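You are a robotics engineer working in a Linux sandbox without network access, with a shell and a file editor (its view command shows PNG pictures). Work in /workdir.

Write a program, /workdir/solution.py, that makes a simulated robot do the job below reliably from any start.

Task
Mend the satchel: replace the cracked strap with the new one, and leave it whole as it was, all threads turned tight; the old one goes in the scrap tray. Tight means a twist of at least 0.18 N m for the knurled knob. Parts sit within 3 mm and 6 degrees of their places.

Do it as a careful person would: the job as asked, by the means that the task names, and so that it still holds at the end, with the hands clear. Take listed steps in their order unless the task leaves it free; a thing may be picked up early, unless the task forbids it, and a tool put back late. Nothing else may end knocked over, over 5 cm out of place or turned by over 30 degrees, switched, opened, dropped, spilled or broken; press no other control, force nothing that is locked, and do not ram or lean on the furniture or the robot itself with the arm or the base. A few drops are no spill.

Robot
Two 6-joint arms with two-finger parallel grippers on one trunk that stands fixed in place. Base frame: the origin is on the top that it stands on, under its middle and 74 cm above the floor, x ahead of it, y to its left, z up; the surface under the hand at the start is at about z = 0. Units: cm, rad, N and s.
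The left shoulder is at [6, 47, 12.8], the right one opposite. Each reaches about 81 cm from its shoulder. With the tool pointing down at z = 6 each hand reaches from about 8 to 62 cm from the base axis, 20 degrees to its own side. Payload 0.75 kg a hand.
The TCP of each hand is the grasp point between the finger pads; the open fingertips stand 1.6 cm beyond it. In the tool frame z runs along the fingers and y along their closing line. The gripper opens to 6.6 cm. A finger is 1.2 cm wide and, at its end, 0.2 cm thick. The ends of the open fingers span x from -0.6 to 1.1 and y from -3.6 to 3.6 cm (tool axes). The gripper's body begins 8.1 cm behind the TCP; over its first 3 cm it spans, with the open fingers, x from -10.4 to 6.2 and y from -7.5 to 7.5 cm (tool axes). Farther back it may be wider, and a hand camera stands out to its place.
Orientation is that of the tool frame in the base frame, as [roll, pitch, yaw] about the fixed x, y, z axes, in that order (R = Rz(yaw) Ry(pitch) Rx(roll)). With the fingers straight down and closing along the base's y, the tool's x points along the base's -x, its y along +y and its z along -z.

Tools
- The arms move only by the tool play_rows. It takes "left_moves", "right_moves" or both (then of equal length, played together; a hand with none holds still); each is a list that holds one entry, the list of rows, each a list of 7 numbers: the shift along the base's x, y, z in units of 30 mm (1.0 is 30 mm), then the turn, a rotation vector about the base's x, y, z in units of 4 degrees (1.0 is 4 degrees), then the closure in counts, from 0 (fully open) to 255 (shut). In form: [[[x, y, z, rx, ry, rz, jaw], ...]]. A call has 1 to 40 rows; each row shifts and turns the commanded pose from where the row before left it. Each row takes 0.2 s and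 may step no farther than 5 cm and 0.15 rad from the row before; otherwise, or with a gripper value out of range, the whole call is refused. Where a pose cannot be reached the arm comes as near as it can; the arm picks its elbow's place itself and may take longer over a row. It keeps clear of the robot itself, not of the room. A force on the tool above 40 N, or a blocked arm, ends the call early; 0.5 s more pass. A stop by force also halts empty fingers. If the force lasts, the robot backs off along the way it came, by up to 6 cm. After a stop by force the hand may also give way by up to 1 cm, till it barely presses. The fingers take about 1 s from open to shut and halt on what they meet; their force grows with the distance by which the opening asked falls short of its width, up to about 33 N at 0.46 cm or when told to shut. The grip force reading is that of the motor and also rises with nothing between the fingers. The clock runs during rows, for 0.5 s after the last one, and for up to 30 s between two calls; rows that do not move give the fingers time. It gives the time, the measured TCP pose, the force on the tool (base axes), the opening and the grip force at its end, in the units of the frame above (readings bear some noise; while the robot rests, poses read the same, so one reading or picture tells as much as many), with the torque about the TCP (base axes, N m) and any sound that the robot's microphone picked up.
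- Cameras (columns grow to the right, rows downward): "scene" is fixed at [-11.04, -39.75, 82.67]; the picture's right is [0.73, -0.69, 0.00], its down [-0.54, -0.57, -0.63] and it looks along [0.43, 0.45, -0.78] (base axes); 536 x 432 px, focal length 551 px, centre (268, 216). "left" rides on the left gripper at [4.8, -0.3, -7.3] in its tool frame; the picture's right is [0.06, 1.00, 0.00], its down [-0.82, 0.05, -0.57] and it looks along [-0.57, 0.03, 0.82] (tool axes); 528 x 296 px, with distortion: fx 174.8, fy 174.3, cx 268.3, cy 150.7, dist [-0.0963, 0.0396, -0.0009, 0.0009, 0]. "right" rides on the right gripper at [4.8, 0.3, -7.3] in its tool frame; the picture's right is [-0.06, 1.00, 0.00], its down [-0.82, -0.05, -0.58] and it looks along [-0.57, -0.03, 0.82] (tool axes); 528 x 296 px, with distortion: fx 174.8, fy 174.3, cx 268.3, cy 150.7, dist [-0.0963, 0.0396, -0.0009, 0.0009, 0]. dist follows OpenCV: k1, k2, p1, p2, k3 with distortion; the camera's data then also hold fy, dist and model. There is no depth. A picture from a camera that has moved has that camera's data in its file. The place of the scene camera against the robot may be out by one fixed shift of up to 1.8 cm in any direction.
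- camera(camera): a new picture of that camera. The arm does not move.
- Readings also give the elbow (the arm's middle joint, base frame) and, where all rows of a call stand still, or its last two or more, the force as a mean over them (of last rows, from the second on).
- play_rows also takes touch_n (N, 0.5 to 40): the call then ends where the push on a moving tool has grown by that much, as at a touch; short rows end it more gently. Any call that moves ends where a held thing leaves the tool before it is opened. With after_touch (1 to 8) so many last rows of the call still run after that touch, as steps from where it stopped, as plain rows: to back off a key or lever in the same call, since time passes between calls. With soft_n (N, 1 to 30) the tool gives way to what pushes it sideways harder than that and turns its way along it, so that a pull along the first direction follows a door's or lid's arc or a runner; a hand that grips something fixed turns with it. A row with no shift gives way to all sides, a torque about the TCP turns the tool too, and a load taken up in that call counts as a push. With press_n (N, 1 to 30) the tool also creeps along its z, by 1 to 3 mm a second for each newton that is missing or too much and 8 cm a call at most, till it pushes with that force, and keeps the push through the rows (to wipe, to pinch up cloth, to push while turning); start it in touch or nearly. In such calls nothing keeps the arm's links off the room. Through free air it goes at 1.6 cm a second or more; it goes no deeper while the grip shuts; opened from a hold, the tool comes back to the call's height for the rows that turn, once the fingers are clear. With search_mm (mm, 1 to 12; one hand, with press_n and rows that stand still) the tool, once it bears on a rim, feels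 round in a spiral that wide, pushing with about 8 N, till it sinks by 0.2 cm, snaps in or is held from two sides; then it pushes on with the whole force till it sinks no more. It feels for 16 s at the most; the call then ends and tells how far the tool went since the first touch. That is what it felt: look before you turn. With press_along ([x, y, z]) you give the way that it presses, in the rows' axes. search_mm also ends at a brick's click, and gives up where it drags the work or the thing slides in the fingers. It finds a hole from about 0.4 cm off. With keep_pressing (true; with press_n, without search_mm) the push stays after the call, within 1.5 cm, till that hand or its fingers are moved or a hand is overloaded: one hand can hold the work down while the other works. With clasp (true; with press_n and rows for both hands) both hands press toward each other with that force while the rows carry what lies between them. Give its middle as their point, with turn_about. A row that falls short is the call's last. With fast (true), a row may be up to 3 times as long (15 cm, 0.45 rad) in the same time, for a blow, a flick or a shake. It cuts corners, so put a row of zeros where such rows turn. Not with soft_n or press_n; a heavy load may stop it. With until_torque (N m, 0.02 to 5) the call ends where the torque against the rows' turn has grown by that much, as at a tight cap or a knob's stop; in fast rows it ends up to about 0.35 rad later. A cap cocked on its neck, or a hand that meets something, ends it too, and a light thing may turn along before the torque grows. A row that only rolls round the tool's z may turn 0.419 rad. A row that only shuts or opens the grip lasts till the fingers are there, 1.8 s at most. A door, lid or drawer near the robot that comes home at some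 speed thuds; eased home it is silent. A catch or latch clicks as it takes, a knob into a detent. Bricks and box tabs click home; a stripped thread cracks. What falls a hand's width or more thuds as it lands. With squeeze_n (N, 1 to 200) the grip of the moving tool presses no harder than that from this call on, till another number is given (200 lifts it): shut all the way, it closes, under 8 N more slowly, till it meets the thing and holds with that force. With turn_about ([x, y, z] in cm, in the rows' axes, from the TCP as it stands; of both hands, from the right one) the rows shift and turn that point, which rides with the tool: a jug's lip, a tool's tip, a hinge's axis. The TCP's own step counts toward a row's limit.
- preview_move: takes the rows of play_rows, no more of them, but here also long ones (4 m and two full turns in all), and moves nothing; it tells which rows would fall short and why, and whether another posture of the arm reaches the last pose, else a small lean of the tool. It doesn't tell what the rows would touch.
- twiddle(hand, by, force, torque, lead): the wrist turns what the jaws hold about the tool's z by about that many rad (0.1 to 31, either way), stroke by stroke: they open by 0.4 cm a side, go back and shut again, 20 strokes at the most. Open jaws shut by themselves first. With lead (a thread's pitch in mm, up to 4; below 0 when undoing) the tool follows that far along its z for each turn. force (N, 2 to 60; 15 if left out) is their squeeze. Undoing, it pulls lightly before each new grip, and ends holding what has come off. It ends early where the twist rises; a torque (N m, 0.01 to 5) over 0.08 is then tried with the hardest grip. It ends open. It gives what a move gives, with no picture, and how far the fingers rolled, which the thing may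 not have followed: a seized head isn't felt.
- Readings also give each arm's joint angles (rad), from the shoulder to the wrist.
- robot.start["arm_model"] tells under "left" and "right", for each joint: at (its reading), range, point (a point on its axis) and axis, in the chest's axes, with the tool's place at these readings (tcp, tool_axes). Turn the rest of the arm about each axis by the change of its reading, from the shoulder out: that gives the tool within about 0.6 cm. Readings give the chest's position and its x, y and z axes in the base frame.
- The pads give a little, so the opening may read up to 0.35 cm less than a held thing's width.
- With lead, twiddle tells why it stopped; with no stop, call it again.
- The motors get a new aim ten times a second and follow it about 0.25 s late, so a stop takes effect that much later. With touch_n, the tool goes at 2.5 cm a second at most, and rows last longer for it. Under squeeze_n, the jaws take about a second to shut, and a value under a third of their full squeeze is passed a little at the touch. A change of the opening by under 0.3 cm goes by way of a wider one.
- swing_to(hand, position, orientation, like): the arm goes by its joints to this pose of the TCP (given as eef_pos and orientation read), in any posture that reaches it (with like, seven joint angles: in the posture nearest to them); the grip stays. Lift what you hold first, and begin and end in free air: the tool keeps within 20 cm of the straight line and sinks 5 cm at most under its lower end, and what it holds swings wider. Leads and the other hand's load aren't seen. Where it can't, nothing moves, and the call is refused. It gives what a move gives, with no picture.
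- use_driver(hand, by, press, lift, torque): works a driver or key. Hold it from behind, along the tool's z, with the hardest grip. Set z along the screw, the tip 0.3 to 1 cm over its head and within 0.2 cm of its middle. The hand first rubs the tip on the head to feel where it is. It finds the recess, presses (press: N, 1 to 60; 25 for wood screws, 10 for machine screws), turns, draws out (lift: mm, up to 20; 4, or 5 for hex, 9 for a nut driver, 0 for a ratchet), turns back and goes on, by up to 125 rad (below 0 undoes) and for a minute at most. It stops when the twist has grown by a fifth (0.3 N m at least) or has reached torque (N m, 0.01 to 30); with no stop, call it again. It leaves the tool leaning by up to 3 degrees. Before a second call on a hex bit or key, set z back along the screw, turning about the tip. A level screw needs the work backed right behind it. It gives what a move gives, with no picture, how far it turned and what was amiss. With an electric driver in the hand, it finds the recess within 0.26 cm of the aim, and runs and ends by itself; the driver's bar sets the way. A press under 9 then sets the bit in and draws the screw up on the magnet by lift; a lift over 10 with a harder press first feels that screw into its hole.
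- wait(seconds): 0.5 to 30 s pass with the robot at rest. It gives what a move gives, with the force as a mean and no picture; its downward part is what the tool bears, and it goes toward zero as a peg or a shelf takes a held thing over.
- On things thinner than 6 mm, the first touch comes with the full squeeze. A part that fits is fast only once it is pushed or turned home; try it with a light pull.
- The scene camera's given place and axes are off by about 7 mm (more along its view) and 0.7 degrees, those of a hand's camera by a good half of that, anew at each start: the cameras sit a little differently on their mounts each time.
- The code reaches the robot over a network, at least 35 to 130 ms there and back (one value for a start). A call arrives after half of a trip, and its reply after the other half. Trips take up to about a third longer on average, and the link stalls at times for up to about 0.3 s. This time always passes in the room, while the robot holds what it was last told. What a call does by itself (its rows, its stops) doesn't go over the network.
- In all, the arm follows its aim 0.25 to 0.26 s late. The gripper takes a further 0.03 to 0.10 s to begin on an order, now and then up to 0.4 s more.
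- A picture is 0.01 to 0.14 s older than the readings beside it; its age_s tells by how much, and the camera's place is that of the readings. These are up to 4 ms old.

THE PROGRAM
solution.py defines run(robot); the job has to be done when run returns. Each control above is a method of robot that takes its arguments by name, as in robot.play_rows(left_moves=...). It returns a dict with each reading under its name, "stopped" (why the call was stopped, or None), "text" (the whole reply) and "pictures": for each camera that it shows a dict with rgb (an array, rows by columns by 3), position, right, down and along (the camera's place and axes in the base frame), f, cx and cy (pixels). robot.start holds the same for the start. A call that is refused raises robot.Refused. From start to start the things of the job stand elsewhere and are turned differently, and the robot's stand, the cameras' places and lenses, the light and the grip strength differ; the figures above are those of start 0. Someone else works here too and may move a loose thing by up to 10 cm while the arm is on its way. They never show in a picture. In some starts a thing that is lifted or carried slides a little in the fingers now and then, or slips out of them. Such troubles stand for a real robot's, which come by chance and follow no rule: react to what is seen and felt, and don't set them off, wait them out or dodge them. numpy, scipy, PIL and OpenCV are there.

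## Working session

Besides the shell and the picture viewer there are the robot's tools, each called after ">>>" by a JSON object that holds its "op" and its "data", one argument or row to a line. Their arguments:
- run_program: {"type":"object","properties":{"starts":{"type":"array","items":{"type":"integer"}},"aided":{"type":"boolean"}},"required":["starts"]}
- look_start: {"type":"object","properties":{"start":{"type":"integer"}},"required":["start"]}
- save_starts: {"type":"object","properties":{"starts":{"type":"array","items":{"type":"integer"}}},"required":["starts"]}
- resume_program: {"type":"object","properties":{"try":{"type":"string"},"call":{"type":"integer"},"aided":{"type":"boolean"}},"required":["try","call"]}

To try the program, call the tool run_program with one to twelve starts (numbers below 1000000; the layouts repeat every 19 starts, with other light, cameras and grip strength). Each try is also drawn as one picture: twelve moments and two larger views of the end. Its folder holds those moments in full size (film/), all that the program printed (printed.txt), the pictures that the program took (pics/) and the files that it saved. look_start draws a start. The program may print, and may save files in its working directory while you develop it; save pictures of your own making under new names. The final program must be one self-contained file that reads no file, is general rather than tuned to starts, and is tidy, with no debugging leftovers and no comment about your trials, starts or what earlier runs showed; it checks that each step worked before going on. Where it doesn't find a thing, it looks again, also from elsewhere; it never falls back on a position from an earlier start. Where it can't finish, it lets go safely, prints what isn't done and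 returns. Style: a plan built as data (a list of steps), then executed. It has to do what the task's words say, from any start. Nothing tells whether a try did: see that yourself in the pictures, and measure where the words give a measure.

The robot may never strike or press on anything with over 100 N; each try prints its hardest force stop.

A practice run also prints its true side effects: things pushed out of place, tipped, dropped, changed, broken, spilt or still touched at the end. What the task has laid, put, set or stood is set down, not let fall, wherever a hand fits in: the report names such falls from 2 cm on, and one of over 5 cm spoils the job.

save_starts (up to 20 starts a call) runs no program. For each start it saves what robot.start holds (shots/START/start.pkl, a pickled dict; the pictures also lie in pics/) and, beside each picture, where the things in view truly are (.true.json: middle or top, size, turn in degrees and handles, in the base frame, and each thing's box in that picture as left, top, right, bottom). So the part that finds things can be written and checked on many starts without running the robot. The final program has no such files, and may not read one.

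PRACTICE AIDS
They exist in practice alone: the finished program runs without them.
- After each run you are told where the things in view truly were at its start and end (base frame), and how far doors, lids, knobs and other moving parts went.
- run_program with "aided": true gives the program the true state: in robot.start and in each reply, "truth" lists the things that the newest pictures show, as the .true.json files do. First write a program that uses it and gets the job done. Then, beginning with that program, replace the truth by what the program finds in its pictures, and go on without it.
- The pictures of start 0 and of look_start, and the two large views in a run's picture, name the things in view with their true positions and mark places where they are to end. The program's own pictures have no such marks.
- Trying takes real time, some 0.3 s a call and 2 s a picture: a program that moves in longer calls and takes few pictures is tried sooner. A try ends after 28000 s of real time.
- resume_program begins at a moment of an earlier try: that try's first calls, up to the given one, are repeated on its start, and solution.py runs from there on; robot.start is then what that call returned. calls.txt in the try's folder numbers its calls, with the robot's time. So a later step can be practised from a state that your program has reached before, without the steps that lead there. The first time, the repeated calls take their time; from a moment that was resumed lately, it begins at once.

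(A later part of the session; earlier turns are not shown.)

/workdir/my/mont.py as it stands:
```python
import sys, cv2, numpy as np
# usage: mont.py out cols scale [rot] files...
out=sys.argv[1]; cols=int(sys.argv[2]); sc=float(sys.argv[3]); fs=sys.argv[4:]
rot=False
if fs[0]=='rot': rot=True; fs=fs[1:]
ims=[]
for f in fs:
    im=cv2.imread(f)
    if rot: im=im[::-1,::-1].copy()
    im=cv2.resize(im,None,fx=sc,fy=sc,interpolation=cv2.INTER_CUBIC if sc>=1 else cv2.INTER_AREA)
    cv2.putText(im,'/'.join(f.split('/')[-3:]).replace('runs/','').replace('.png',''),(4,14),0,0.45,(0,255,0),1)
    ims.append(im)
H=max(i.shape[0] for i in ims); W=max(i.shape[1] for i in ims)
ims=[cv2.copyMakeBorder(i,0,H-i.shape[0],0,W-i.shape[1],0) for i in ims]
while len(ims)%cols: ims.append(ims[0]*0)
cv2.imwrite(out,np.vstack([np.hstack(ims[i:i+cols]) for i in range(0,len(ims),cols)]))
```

```bash
cd /workdir && R=runs/015_start14; python my/mont.py my/a.png 3 1 $R/b2.png $R/s3.png $R/free.png $R/left_knob.png $R/l1.png $R/l3.png $R/l4.png $R/l5.png $R/l8.png runs/016_start14/n3.png runs/016_start14/i0.png runs/017_start14/i0.png; grep -v "true" $R/log.txt | sed -n 1,200p | cut -c1-200 | grep -n -E "tray|lift|down|over|grip" | tail -22
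```

```text
11:   grip t 22.8 tool [   0.02    0.1     2.17    0.41    0.41 -112.15] lead [ -0. -19. -10.  -1.   7.   8.] F [0.9, 3.5, -0.7] M [-0.05, -0.08, 0.04] w 2.52 18.7  
20:   grip t 41.9 tool [   0.07    0.15    2.24    0.34    0.23 -112.88] lead [ -0. -20.  -9.   0.   7.  -3.] F [1.4, 2.4, 0.2] M [-0.04, 0.0, -0.02] w 2.5 19.6  
29:   grip t 60.9 tool [   0.     -0.05    2.32   -0.05   -0.1  -112.66] lead [  1. -20. -10.   0.   2.   3.] F [-0.2, -0.9, 0.5] M [0.09, -0.04, 0.04] w 2.5 17.7  
38:   grip t 79.7 tool [  -0.02   -0.1     2.48   -0.11   -0.01 -112.82] lead [  0. -20.  -9.  -1.  -2.   2.] F [-0.3, 1.0, 0.5] M [-0.11, 0.03, 0.09] w 2.5 19.6  
47:   grip t 98.7 tool [   0.03   -0.06    2.57    0.09   -0.24 -112.72] lead [ -0. -20.  -9.   3.   1.   0.] F [0.3, 1.5, -0.5] M [0.07, -0.01, -0.01] w 2.5 18.8  
56:   grip t 117.7 tool [  -0.02   -0.1     2.71   -0.17   -0.2  -112.64] lead [  0. -19.  -9.   1.  -4.   3.] F [0.6, -0.3, 3.3] M [-0.15, 0.04, 0.08] w 2.5 19.2  
65:   grip t 136.9 tool [  -0.     -0.      2.79   -0.17   -0.05 -112.82] lead [ -0. -19. -10.  -0.   0.   0.] F [0.2, 0.0, -0.7] M [0.1, -0.05, 0.07] w 2.5 19.6  
69:   lift t 145.1 tool [  -0.     -0.05    3.72   -0.15   -0.11 -135.77] lead [  0. -32. -23.  -0.   6.   0.] F [0.3, -1.4, -1.6] M [0.07, 0.03, 0.04] w 2.5 19.2  
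71:   over t 150.8 tool [ 2.96 -7.08  3.15  0.03 -0.02 -0.6 ] lead [ -4. -26.  -6.   1.   2. -15.] F [1.1, 4.4, -0.8] M [-0.03, 0.03, -0.04] w 2.5 19.2  
72:snap over True 40 tool in satchel [ 2.76 -7.01  3.13 -0.1   0.08 -0.57] w 2.5
73:   down t 152.7 tool [ 2.99 -7.06  1.74 -0.23  0.04 -0.39] lead [ -5.  -6.   2.   2. -10. -13.] F [-0.8, -0.4, 7.9] M [-0.1, 0.09, -0.01] w 2.5 19.4  
74:snap down True 38 tool in satchel [ 2.99 -7.06  1.77 -0.28  0.05 -0.47] w 2.5
80:   grip t 175.5 tool [-3.65 -0.    1.63  0.16 -0.01  0.01] lead [ -0. -22.  -8.   3.  -3.   1.] F [-0.6, 0.6, 0.0] M [-0.06, 0.03, -0.02] w 3.6 17.9  
82:   lift t 177.0 tool [-3.68  0.01  2.45  0.55  0.07 -0.06] lead [ -0. -40. -13.  -1.  -3.   1.] F [-0.6, 0.4, -1.4] M [-0.03, 0.02, 0.02] w 3.6 17.5  
83:   lift t 178.4 tool [-3.67  0.08  3.78  0.96  0.05 -0.02] lead [  0. -38. -16.  -0.  -2.  -0.] F [-0.7, 0.7, -1.9] M [-0.04, 0.02, 0.04] w 3.6 17.5  
87:   tray 1 t 186.8 tool [29.29 22.69 -2.95  0.17  0.03 -0.9 ] lead [  1. -10.   7.   3.  -9.   3.] F [0.3, 0.0, 1.5] M [0.05, 0.02, -0.04] w 3.6 18.2  
88:   tray 0.5 t 188.0 tool [29.23 22.71 -3.51  0.17  0.03 -0.66] lead [  0. -10.   4.   4.  -6.  -6.] F [1.0, 0.3, 0.9] M [0.04, 0.01, 0.0] w 3.6 17.5  
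89:   tray 0 t 189.2 tool [29.34 22.63 -3.78 -0.22 -0.07 -0.88] lead [ 1. -6.  7. -0. -7. -2.] F [0.3, -0.4, 9.6] M [0.07, 0.04, 0.08] w 3.6 17.7  
90:   tray -0.5 t 190.4 tool [29.34 22.62 -3.8  -0.42 -0.48 -0.88] lead [  5.   7.   5.  -1. -10.   5.] F [-1.6, 1.5, 15.6] M [0.07, 0.21, -0.02] w 3.6 17.4  
```

View /workdir/my/a.png

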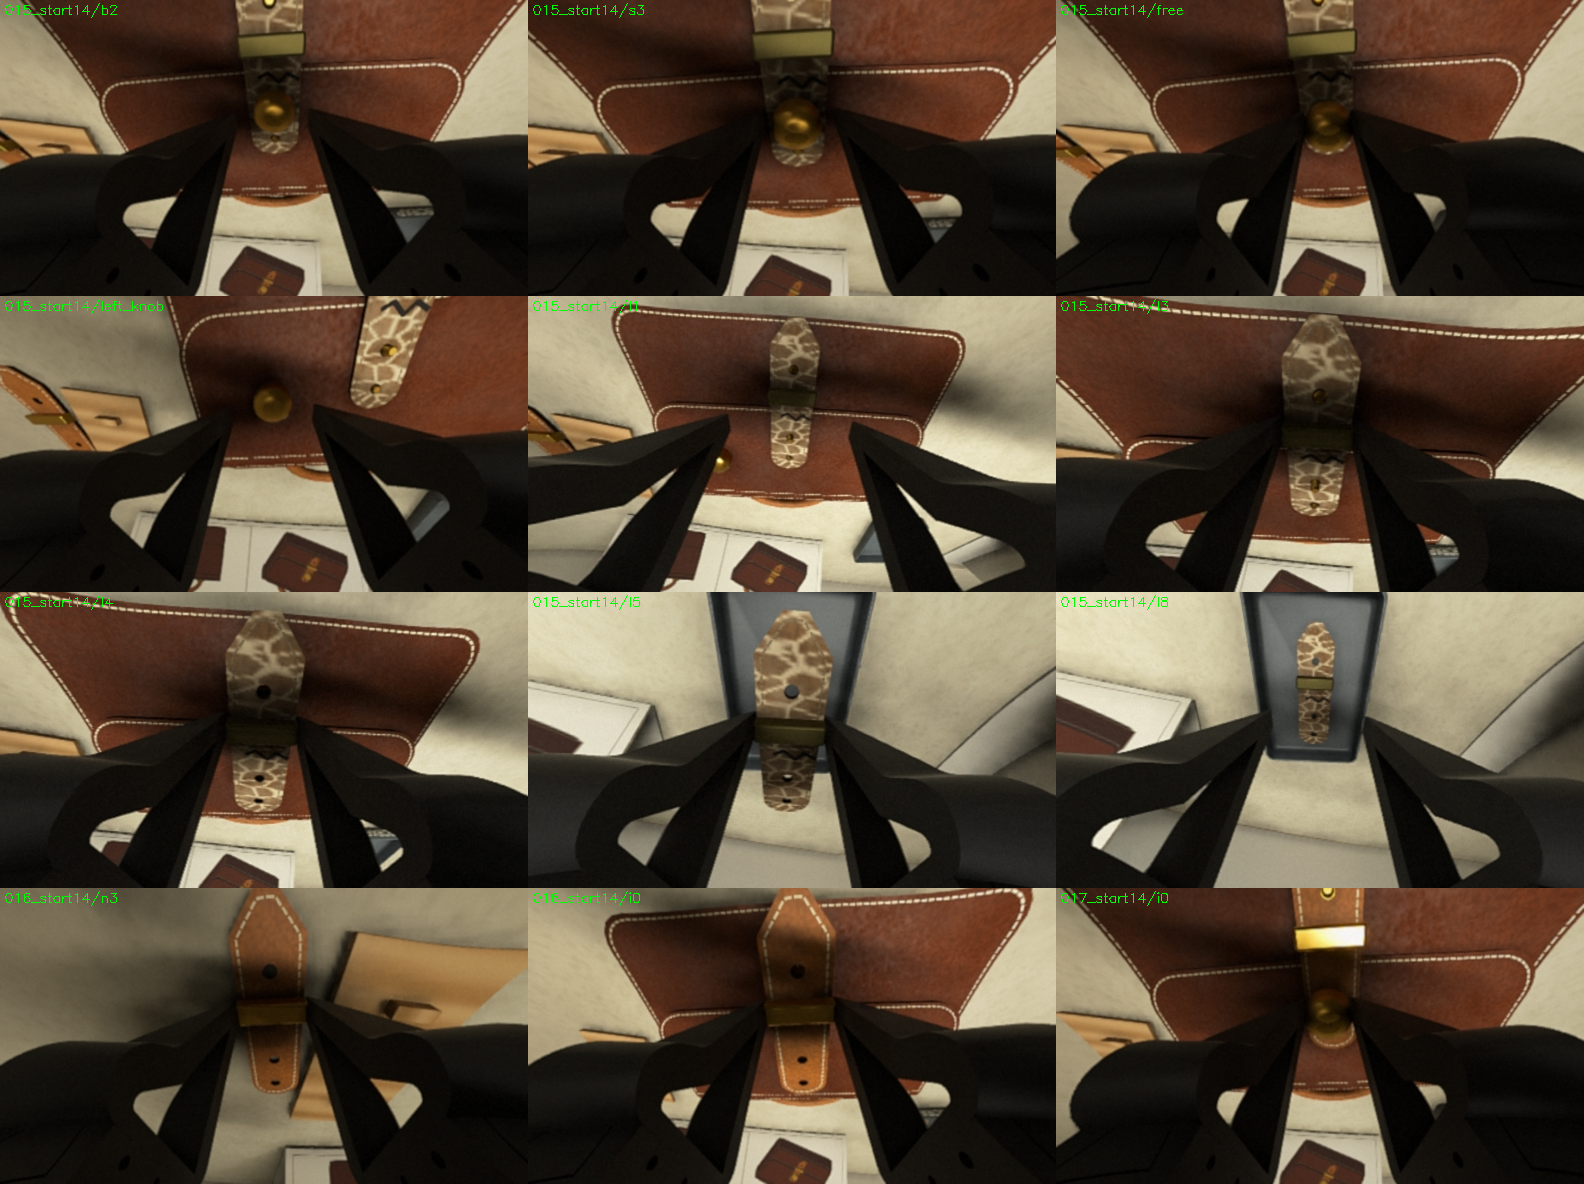

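```bash
cd /workdir && grep -v "^start keys" runs/017_start14/log.txt | cut -c1-175 | grep -v "true new" | sed -n '8,200p' | grep -v "^snap" | awk 'NR<22 || NR>62' | cut -c1-170 | head -90
```

```text
   knob 15 [ 2.99 -7.19  0.  ]
   grip t 387.7 tool [ 3.04 -7.2   1.88  0.12  0.05 -0.22] lead [  1. -18.  -8.  -0.   2.   1.] F [1.6, 2.1, -0.2] M [-0.06, -0.02, -0.02] w 2.5 19.3  
    true knurled knob [26.0, -8.6, 6.8] -109.0 0 [6.0, 7.6]
   knob 16 [ 2.98 -7.19  0.  ]
held [ 0.04 -0.01  1.88  0.09  0.06 -0.24]
    true knurled knob [21.0, -2.8, 8.5] -109.0 0 [7.7, 9.3]
   knob 11 [-0.03 -0.27  1.71]
      knob in satchel [-0.13 -0.25  1.72 -0.41  0.01 -0.06]
TRY 0.1 0
   settled 7 t 406.4 tool [ 0.17  0.    3.35  0.18  0.08 -0.36] lead [ 6. -6. -5. -1. -1.  5.] F [0.2, 0.8, -0.1] M [-0.02, -0.01, 0.05] w 2.5 18.8  
      knob in satchel [ 0.13  0.02  1.47  0.09  0.02 -0.12]
   down 1.1 t 407.6 tool [ 0.02 -0.03  3.03  0.17  0.23 -0.13] lead [ 1. -4. -4. -5. -2.  0.] F [-0.2, -0.2, 0.2] M [0.01, 0.03, -0.01] w 2.5 19.2  
      knob in satchel [-0.03 -0.02  1.15  0.08  0.17  0.11]
   down 0.85 t 408.8 tool [ 0.02 -0.07  2.94  0.19  0.15 -0.27] lead [-2. -1. -6. -4. -5.  5.] F [-0.9, -0.8, 9.1] M [-0.17, 0.06, 0.08] w 2.5 19.1  
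      knob in satchel [-0.02 -0.05  1.06  0.1   0.09 -0.03]
    true knurled knob [21.1, -2.6, 7.8] -108.0 0 [7.0, 8.6]
   knob 13 [ 0.02 -0.02  1.04]
      knob in satchel [-0.05  0.02  1.05  0.12  0.06 -0.15]
TRY 0.2 0
   settled 4 t 418.4 tool [ 0.21 -0.01  3.43  0.16 -0.04 -0.1 ] lead [ 3. -2. -9.  2.  2.  8.] F [-0.3, 0.1, 0.9] M [-0.02, -0.01, 0.02] w 2.5 19.5  
      knob in satchel [ 0.17  0.    1.55  0.07 -0.1   0.15]
      knob in satchel [-0.17 -0.08  1.08  0.06 -0.08 -0.06]
   down 0.85 t 464.3 tool [-0.13 -0.09  2.96  0.12 -0.08 -0.29] lead [  1.  -1. -18.   2.  -4.  -3.] F [-0.5, -2.2, 4.5] M [-0.16, 0.0, 0.0] w 2.5 19.1  
      knob in satchel [-0.16 -0.08  1.08  0.03 -0.14 -0.04]
    true knurled knob [20.8, -3.4, 7.8] -107.0 0 [7.0, 8.6]
   knob 9 [ 0.01 -0.06  1.07]
      knob in satchel [-0.11 -0.01  1.08 -0.07 -0.1  -0.12]
TRY 0 0
   settled 2 t 469.8 tool [ 0.01 -0.03  3.26 -0.03  0.15  0.03] lead [  3.  -3. -12.   0.   4.   8.] F [0.0, 0.7, 0.5] M [-0.04, -0.01, 0.03] w 2.5 19.3  
      knob in satchel [-0.04 -0.02  1.38 -0.12  0.09  0.27]
   down 1.1 t 471.0 tool [ 0.01 -0.09  3.11  0.02 -0.06 -0.24] lead [-2. -3. -3.  2. -4.  4.] F [0.7, -1.1, 8.4] M [-0.13, 0.0, 0.03] w 2.5 19.5  
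      knob in satchel [-0.03 -0.08  1.23 -0.07 -0.12 -0.  ]
   down 0.85 t 472.2 tool [ 0.06 -0.06  3.03  0.24 -0.26 -0.24] lead [-2.  0. -3.  5. -3. -5.] F [1.1, 0.2, 9.7] M [-0.17, 0.05, 0.01] w 2.5 19.3  
      knob in satchel [ 0.03 -0.04  1.15  0.15 -0.32 -0.  ]
    true knurled knob [21.0, -3.4, 7.9] -106.0 4 [7.0, 8.9]
   knob 9 [0.34 0.21 1.16]
      knob in satchel [ 0.24  0.23  1.16  0.25 -0.3  -0.2 ]
   backed t 476.1 tool [  -0.41    0.2     2.9    -0.88    0.26 -136.27] lead [-10.   2. -10.  -4. -11. -13.] F [-2.9, -2.8, 10.9] M [-0.16, 0.04, -0.13] w 2.5 18.9  
      knob in satchel [  -0.39    0.21    1.02   -0.99    0.34 -136.02]
   on t 477.9 tool [ -0.07   0.33   2.87   0.28  -0.6  140.15] lead [ -7.   1. -10.   1.   4.   4.] F [-0.3, -0.3, 7.6] M [0.01, 0.01, 0.05] w 2.5 19.8  
      knob in satchel [ -0.05   0.31   0.99   0.31  -0.74 140.39]
   on t 479.7 tool [ 0.18  0.31  2.84  0.61 -0.56 55.45] lead [ -3.   1. -10.   1.  10.   6.] F [-0.3, 2.6, 5.6] M [0.03, -0.03, 0.08] w 2.5 19.0  
      knob in satchel [ 0.16  0.31  0.96  0.56 -0.65 55.7 ]
   on t 481.5 tool [  0.35   0.12   2.86   0.62  -0.1  -29.25] lead [  1.   1. -10.   3.   8.   6.] F [0.5, 0.8, 5.2] M [-0.01, -0.01, 0.06] w 2.5 18.8  
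      knob in satchel [  0.33   0.17   0.98   0.52  -0.14 -29.01]
   on t 483.3 tool [   0.32   -0.07    2.84    0.02    0.17 -113.84] lead [  3.   1. -11.   3.  -0.   6.] F [0.3, -2.1, 7.2] M [-0.03, 0.01, 0.07] w 2.5 19.0  
      knob in satchel [   0.34   -0.04    0.96   -0.1     0.22 -113.6 ]
   pull t 484.7 tool [   0.22   -0.11    3.     -0.1     0.06 -113.91] lead [ -2. -31. -21.   1.   4.  -3.] F [0.4, 1.0, -1.7] M [0.03, 0.03, 0.01] w 2.52 19.6  
      knob in satchel [   0.25   -0.07    1.12   -0.22    0.11 -113.67]
    true knurled knob [20.9, -3.6, 7.8] 138.0 0 [7.0, 8.6]
   grip t 498.8 tool [  -0.07   -0.11    2.68   -0.02   -0.36 -136.08] lead [ -1. -19. -12.   3.   0.  -4.] F [0.9, 1.3, 0.8] M [-0.04, 0.05, 0.03] w 2.5 18.2  
   on t 501.8 tool [-0.03 -0.03  2.64 -0.24 -0.26 55.84] lead [ -2. -19. -13.   4.   5.  11.] F [0.7, 3.4, -1.3] M [-0.04, 0.06, 0.06] w 2.5 17.9  
   on t 504.8 tool [  -0.12   -0.18    2.6    -0.19   -0.2  -113.1 ] lead [ -0. -17. -17.  -0.   3.  15.] F [0.6, 1.0, 1.1] M [-0.02, -0.01, 0.09] w 2.5 18.3  
    true knurled knob [20.9, -3.7, 7.7] 161.0 0 [6.9, 8.5]
   grip t 516.0 tool [  -0.01   -0.03    2.61    0.05    0.11 -136.16] lead [ -0. -19. -12.   2.   4.  -2.] F [1.9, 3.0, -0.1] M [-0.01, 0.01, 0.01] w 2.5 18.7  
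   on t 519.0 tool [-0.02 -0.02  2.57  0.08 -0.16 55.26] lead [ -0. -18. -13.   3.   5.   5.] F [0.6, 2.5, -0.3] M [0.03, 0.02, 0.05] w 2.5 19.1  
   on t 522.0 tool [  -0.08   -0.12    2.54    0.05   -0.1  -113.15] lead [ -1. -16. -18.   4.   6.  14.] F [0.6, -0.2, 0.2] M [-0.1, -0.03, 0.05] w 2.5 19.2  
    true knurled knob [20.8, -3.8, 7.6] -176.0 0 [6.8, 8.4]
   grip t 537.5 tool [  -0.12   -0.12    2.4    -0.3    -0.25 -136.14] lead [ -1. -18. -15.   1.   3.  -5.] F [-0.1, 2.0, 2.0] M [-0.1, 0.08, -0.01] w 2.5 17.4  
   on t 540.7 tool [-0.09 -0.03  2.37 -0.08 -0.13 55.56] lead [ -2. -17. -17.   2.  10.   6.] F [2.4, 4.7, -0.2] M [0.08, 0.14, 0.06] w 2.5 18.3  
   on t 543.7 tool [  -0.25   -0.26    2.31   -0.72   -0.39 -113.42] lead [ -2. -17. -19.   1.   1.   8.] F [0.1, -0.2, 0.3] M [0.0, 0.17, 0.09] w 2.5 17.9  
    true knurled knob [20.6, -4.0, 7.5] -154.0 0 [6.7, 8.3]
   grip t 557.0 tool [  -0.11   -0.12    2.42   -0.1    -0.36 -136.06] lead [ -1. -17. -13.   2.  -0.  -7.] F [0.9, 1.0, 0.2] M [-0.06, 0.04, -0.02] w 2.5 18.9  
   on t 560.0 tool [-0.07 -0.05  2.39 -0.34 -0.3  55.99] lead [ -2. -17. -15.   6.   5.   8.] F [1.4, 4.0, 0.2] M [-0.05, 0.12, 0.07] w 2.5 19.3  
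   on t 563.0 tool [  -0.19   -0.24    2.34   -0.51   -0.26 -113.15] lead [  1. -16. -18.  -1.  -1.  11.] F [0.5, 0.2, 0.3] M [0.04, 0.09, 0.04] w 2.5 18.4  
    true knurled knob [20.5, -4.1, 7.4] -130.0 0 [6.6, 8.2]
```

```bash
cd /workdir && grep -v "true" runs/019_start14/log.txt | cut -c1-110 | sed -n '20,75p'
```

```text
chest axes: [[1.0, 0.0, 0.0], [0.0, 1.0, 0.0], [0.0, 0.0, 1.0]]
0 -1.314 [0.15, -0.03, 0.09] [0.6, 0.3, 0.5] 2.5 None [(-73.0, [23.4, -3.3, 3.6]), (-178.0, [20.5, -4.1, 7.2])
1 -1.274 [0.17, -0.07, 0.09] [0.9, 0.1, -1.2] 2.5 None [(-73.0, [23.4, -3.3, 3.6]), (180.0, [20.5, -4.1, 7.2])
2 -1.236 [-0.03, 0.14, 0.05] [0.2, 0.5, 0.9] 2.5 None [(-73.0, [23.4, -3.3, 3.6]), (178.0, [20.5, -4.1, 7.2])]
3 -1.189 [-0.12, 0.18, 0.07] [1.0, 2.2, 0.5] 2.5 None [(-73.0, [23.4, -3.3, 3.6]), (175.0, [20.5, -4.1, 7.2])]
4 -1.148 [0.08, 0.06, 0.05] [0.3, -0.3, -0.6] 2.5 None [(-73.0, [23.3, -3.4, 3.6]), (173.0, [20.5, -4.2, 7.2])
5 -1.108 [-0.02, 0.18, 0.08] [0.3, -0.2, -0.2] 2.5 None [(-73.0, [23.3, -3.4, 3.6]), (171.0, [20.5, -4.2, 7.2]
6 -1.065 [-0.03, 0.17, 0.07] [-0.2, -1.0, 0.2] 2.5 None [(-73.0, [23.3, -3.4, 3.6]), (168.0, [20.5, -4.2, 7.2]
7 -1.028 [-0.01, 0.17, 0.08] [0.3, -0.7, -0.9] 2.5 None [(-73.0, [23.3, -3.4, 3.6]), (166.0, [20.5, -4.2, 7.2]
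8 -0.976 [0.09, 0.03, 0.03] [0.8, -1.5, -0.3] 2.5 None [(-73.0, [23.3, -3.4, 3.6]), (163.0, [20.5, -4.2, 7.2])
9 -0.942 [0.08, 0.1, 0.06] [0.1, -2.2, -0.3] 2.5 None [(-73.0, [23.3, -3.4, 3.6]), (161.0, [20.5, -4.2, 7.2])]
10 -0.902 [0.08, 0.03, 0.08] [0.1, 0.4, 0.4] 2.5 None [(-73.0, [23.3, -3.4, 3.6]), (159.0, [20.5, -4.3, 7.2])]
11 -0.853 [0.17, -0.06, 0.08] [-0.6, -2.6, -0.4] 2.5 None [(-73.0, [23.3, -3.4, 3.6]), (157.0, [20.5, -4.3, 7.
12 -0.819 [-0.01, 0.2, 0.07] [-1.4, -2.9, 0.1] 2.5 None [(-73.0, [23.3, -3.4, 3.6]), (155.0, [20.5, -4.3, 7.2]
13 -0.775 [-0.01, 0.22, 0.08] [-1.1, -2.0, 1.2] 2.5 None [(-73.0, [23.3, -3.4, 3.6]), (152.0, [20.5, -4.3, 7.2
14 -0.73 [0.14, -0.05, 0.02] [0.2, -3.9, -0.3] 2.48 None [(-73.0, [23.3, -3.4, 3.6]), (150.0, [20.5, -4.3, 7.2
15 -0.693 [0.15, -0.16, 0.07] [-0.9, -2.9, 0.4] 2.48 None [(-73.0, [23.3, -3.4, 3.6]), (148.0, [20.5, -4.3, 7.
16 -0.651 [0.04, 0.17, 0.11] [-0.3, -2.3, -0.3] 2.48 None [(-73.0, [23.3, -3.4, 3.6]), (145.0, [20.5, -4.3, 7.
17 -0.607 [0.03, 0.23, 0.09] [-0.2, -1.7, 0.7] 2.48 None [(-73.0, [23.3, -3.4, 3.6]), (143.0, [20.5, -4.3, 7.2
18 -0.578 [0.06, 0.03, 0.12] [-0.8, -3.2, 0.8] 2.48 None [(-73.0, [23.3, -3.4, 3.6]), (141.0, [20.5, -4.3, 7.2
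19 -0.534 [0.09, 0.24, 0.12] [0.1, -1.9, 0.1] 2.48 None [(-73.0, [23.3, -3.4, 3.6]), (139.0, [20.5, -4.3, 7.2]
20 -0.492 [0.13, -0.1, 0.12] [0.2, -2.7, -0.5] 2.48 None [(-73.0, [23.3, -3.4, 3.6]), (137.0, [20.5, -4.3, 7.2
21 -0.449 [0.08, 0.01, 0.17] [-0.6, -2.1, -0.1] 2.48 None [(-73.0, [23.3, -3.4, 3.6]), (134.0, [20.5, -4.3, 7.
22 -0.412 [0.03, 0.21, 0.2] [-1.3, -1.8, 0.5] 2.48 None [(-73.0, [23.3, -3.4, 3.6]), (132.0, [20.5, -4.3, 7.2]
23 -0.375 [0.11, -0.02, 0.24] [0.4, -2.7, 0.3] 2.48 None [(-73.0, [23.3, -3.4, 3.6]), (130.0, [20.5, -4.3, 7.2
24 -0.337 [-0.02, 0.16, 0.26] [-0.4, -2.1, -0.1] 2.48 None [(-73.0, [23.3, -3.4, 3.6]), (128.0, [20.5, -4.3, 7
25 -0.295 [0.07, 0.17, 0.29] [0.4, -3.2, -0.1] 2.48 None [(-73.0, [23.3, -3.4, 3.6]), (126.0, [20.5, -4.3, 7.2
26 -0.253 [0.02, 0.08, 0.33] [-0.5, -2.5, -0.2] 2.5 None [(-73.0, [23.3, -3.4, 3.6]), (124.0, [20.5, -4.3, 7.2
27 -0.215 [0.05, 0.05, 0.34] [-0.7, -3.3, -0.4] 2.5 None [(-73.0, [23.3, -3.4, 3.6]), (122.0, [20.5, -4.3, 7.2
28 -0.178 [0.03, -0.07, 0.44] [0.4, -3.5, 0.1] 2.5 None [(-73.0, [23.3, -3.4, 3.6]), (121.0, [20.4, -4.3, 7.2]
29 -0.138 [0.06, 0.07, 0.4] [-0.1, -3.3, 0.2] 2.5 None [(-73.0, [23.3, -3.4, 3.6]), (120.0, [20.4, -4.3, 7.2])
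30 -0.094 [-0.09, 0.1, 0.39] [-0.1, -2.6, 0.3] 2.5 None [(-73.0, [23.3, -3.4, 3.6]), (120.0, [20.4, -4.3, 7.2]
31 -0.059 [-0.01, 0.1, 0.38] [-0.7, -3.3, 0.6] 2.5 None [(-73.0, [23.3, -3.4, 3.6]), (120.0, [20.4, -4.3, 7.2]
32 -0.012 [-0.03, 0.07, 0.23] [-0.2, -3.9, -0.5] 2.5 None [(-74.0, [23.3, -3.4, 3.6]), (119.0, [20.4, -4.2, 7.
33 0.028 [0.0, 0.07, 0.18] [-0.5, -5.0, -0.1] 2.5 None [(-74.0, [23.3, -3.4, 3.6]), (119.0, [20.5, -4.2, 7.2])
34 0.073 [0.12, 0.07, 0.15] [-0.7, -3.6, -0.6] 2.48 None [(-74.0, [23.3, -3.4, 3.6]), (119.0, [20.5, -4.2, 7.2
35 0.106 [0.03, 0.1, 0.25] [-1.9, -5.5, -0.3] 2.48 None [(-74.0, [23.3, -3.4, 3.6]), (119.0, [20.5, -4.2, 7.2]
36 0.14 [-0.03, 0.06, 0.32] [-0.9, -5.5, 0.6] 2.48 None [(-74.0, [23.3, -3.3, 3.6]), (119.0, [20.5, -4.2, 7.2]
37 0.182 [-0.09, 0.18, 0.36] [-2.2, -6.0, 1.4] 2.48 None [(-74.0, [23.3, -3.3, 3.6]), (119.0, [20.5, -4.2, 7.2
38 0.232 [-0.02, 0.08, 0.06] [-1.9, -7.0, 0.2] 2.45 None [(-74.0, [23.4, -3.3, 3.6]), (119.0, [20.5, -4.1, 7.2
39 0.271 [0.0, 0.11, 0.15] [-1.8, -4.9, -0.5] 2.4 None [(-74.0, [23.4, -3.2, 3.6]), (118.0, [20.5, -4.0, 7.2])
40 0.309 [0.07, 0.14, 0.11] [-2.0, -5.5, 1.0] 2.38 None [(-74.0, [23.4, -3.2, 3.6]), (118.0, [20.5, -4.0, 7.2]
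41 0.344 [-0.08, 0.07, 0.13] [-1.0, -3.2, 0.6] 2.35 None [(-74.0, [23.4, -3.1, 3.6]), (118.0, [20.5, -4.0, 7.2
42 0.386 [0.03, 0.04, 0.15] [-2.6, -5.3, -0.2] 2.33 None [(-74.0, [23.4, -3.1, 3.6]), (118.0, [20.5, -4.0, 7.2
43 0.422 [0.0, 0.03, 0.25] [-3.0, -4.8, 0.7] 2.23 None [(-74.0, [23.5, -3.1, 3.6]), (118.0, [20.6, -3.9, 7.2])
44 0.461 [-0.03, -0.09, 0.18] [-1.7, -6.2, 0.9] 2.15 None [(-74.0, [23.5, -3.1, 3.6]), (118.0, [20.6, -3.9, 7.
45 0.504 [-0.07, 0.02, 0.14] [-2.7, -3.8, 0.3] 2.1 None [(-74.0, [23.5, -3.1, 3.6]), (118.0, [20.6, -3.9, 7.2]
46 0.541 [-0.03, -0.01, 0.2] [-3.0, -3.8, 0.0] 2.05 None [(-74.0, [23.5, -3.0, 3.6]), (117.0, [20.6, -3.8, 7.2
47 0.579 [-0.28, 0.03, 0.17] [-2.1, -3.9, 1.0] 2.02 None [(-75.0, [23.6, -3.0, 3.6]), (117.0, [20.7, -3.8, 7.2
48 0.616 [-0.02, -0.01, 0.27] [-2.5, -3.6, 0.7] 1.98 None [(-75.0, [23.6, -3.0, 3.6]), (117.0, [20.7, -3.8, 7.
49 0.665 [-0.11, -0.07, 0.1] [-3.3, -4.6, 1.0] 1.9 None [(-75.0, [23.6, -3.0, 3.6]), (117.0, [20.7, -3.8, 7.2]
50 0.7 [-0.02, -0.05, 0.07] [-3.6, -4.7, 0.5] 1.82 None [(-75.0, [23.6, -3.0, 3.6]), (117.0, [20.7, -3.8, 7.2]
51 0.742 [-0.23, -0.04, 0.12] [-2.6, -2.3, 0.6] 1.77 None [(-75.0, [23.6, -3.0, 3.6]), (117.0, [20.7, -3.8, 7.
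52 0.771 [-0.1, -0.08, 0.1] [-3.1, -3.9, 0.4] 1.73 None [(-75.0, [23.6, -3.0, 3.6]), (117.0, [20.7, -3.8, 7.2]
53 0.813 [0.13, -0.09, 0.21] [-2.0, -5.0, -1.1] 1.65 None [(-75.0, [23.7, -3.0, 3.6]), (117.0, [20.8, -3.7, 7.
54 0.859 [-0.08, -0.09, 0.01] [-2.3, -3.6, -1.4] 1.52 None [(-75.0, [23.7, -3.0, 3.6]), (117.0, [20.8, -3.7, 7
```

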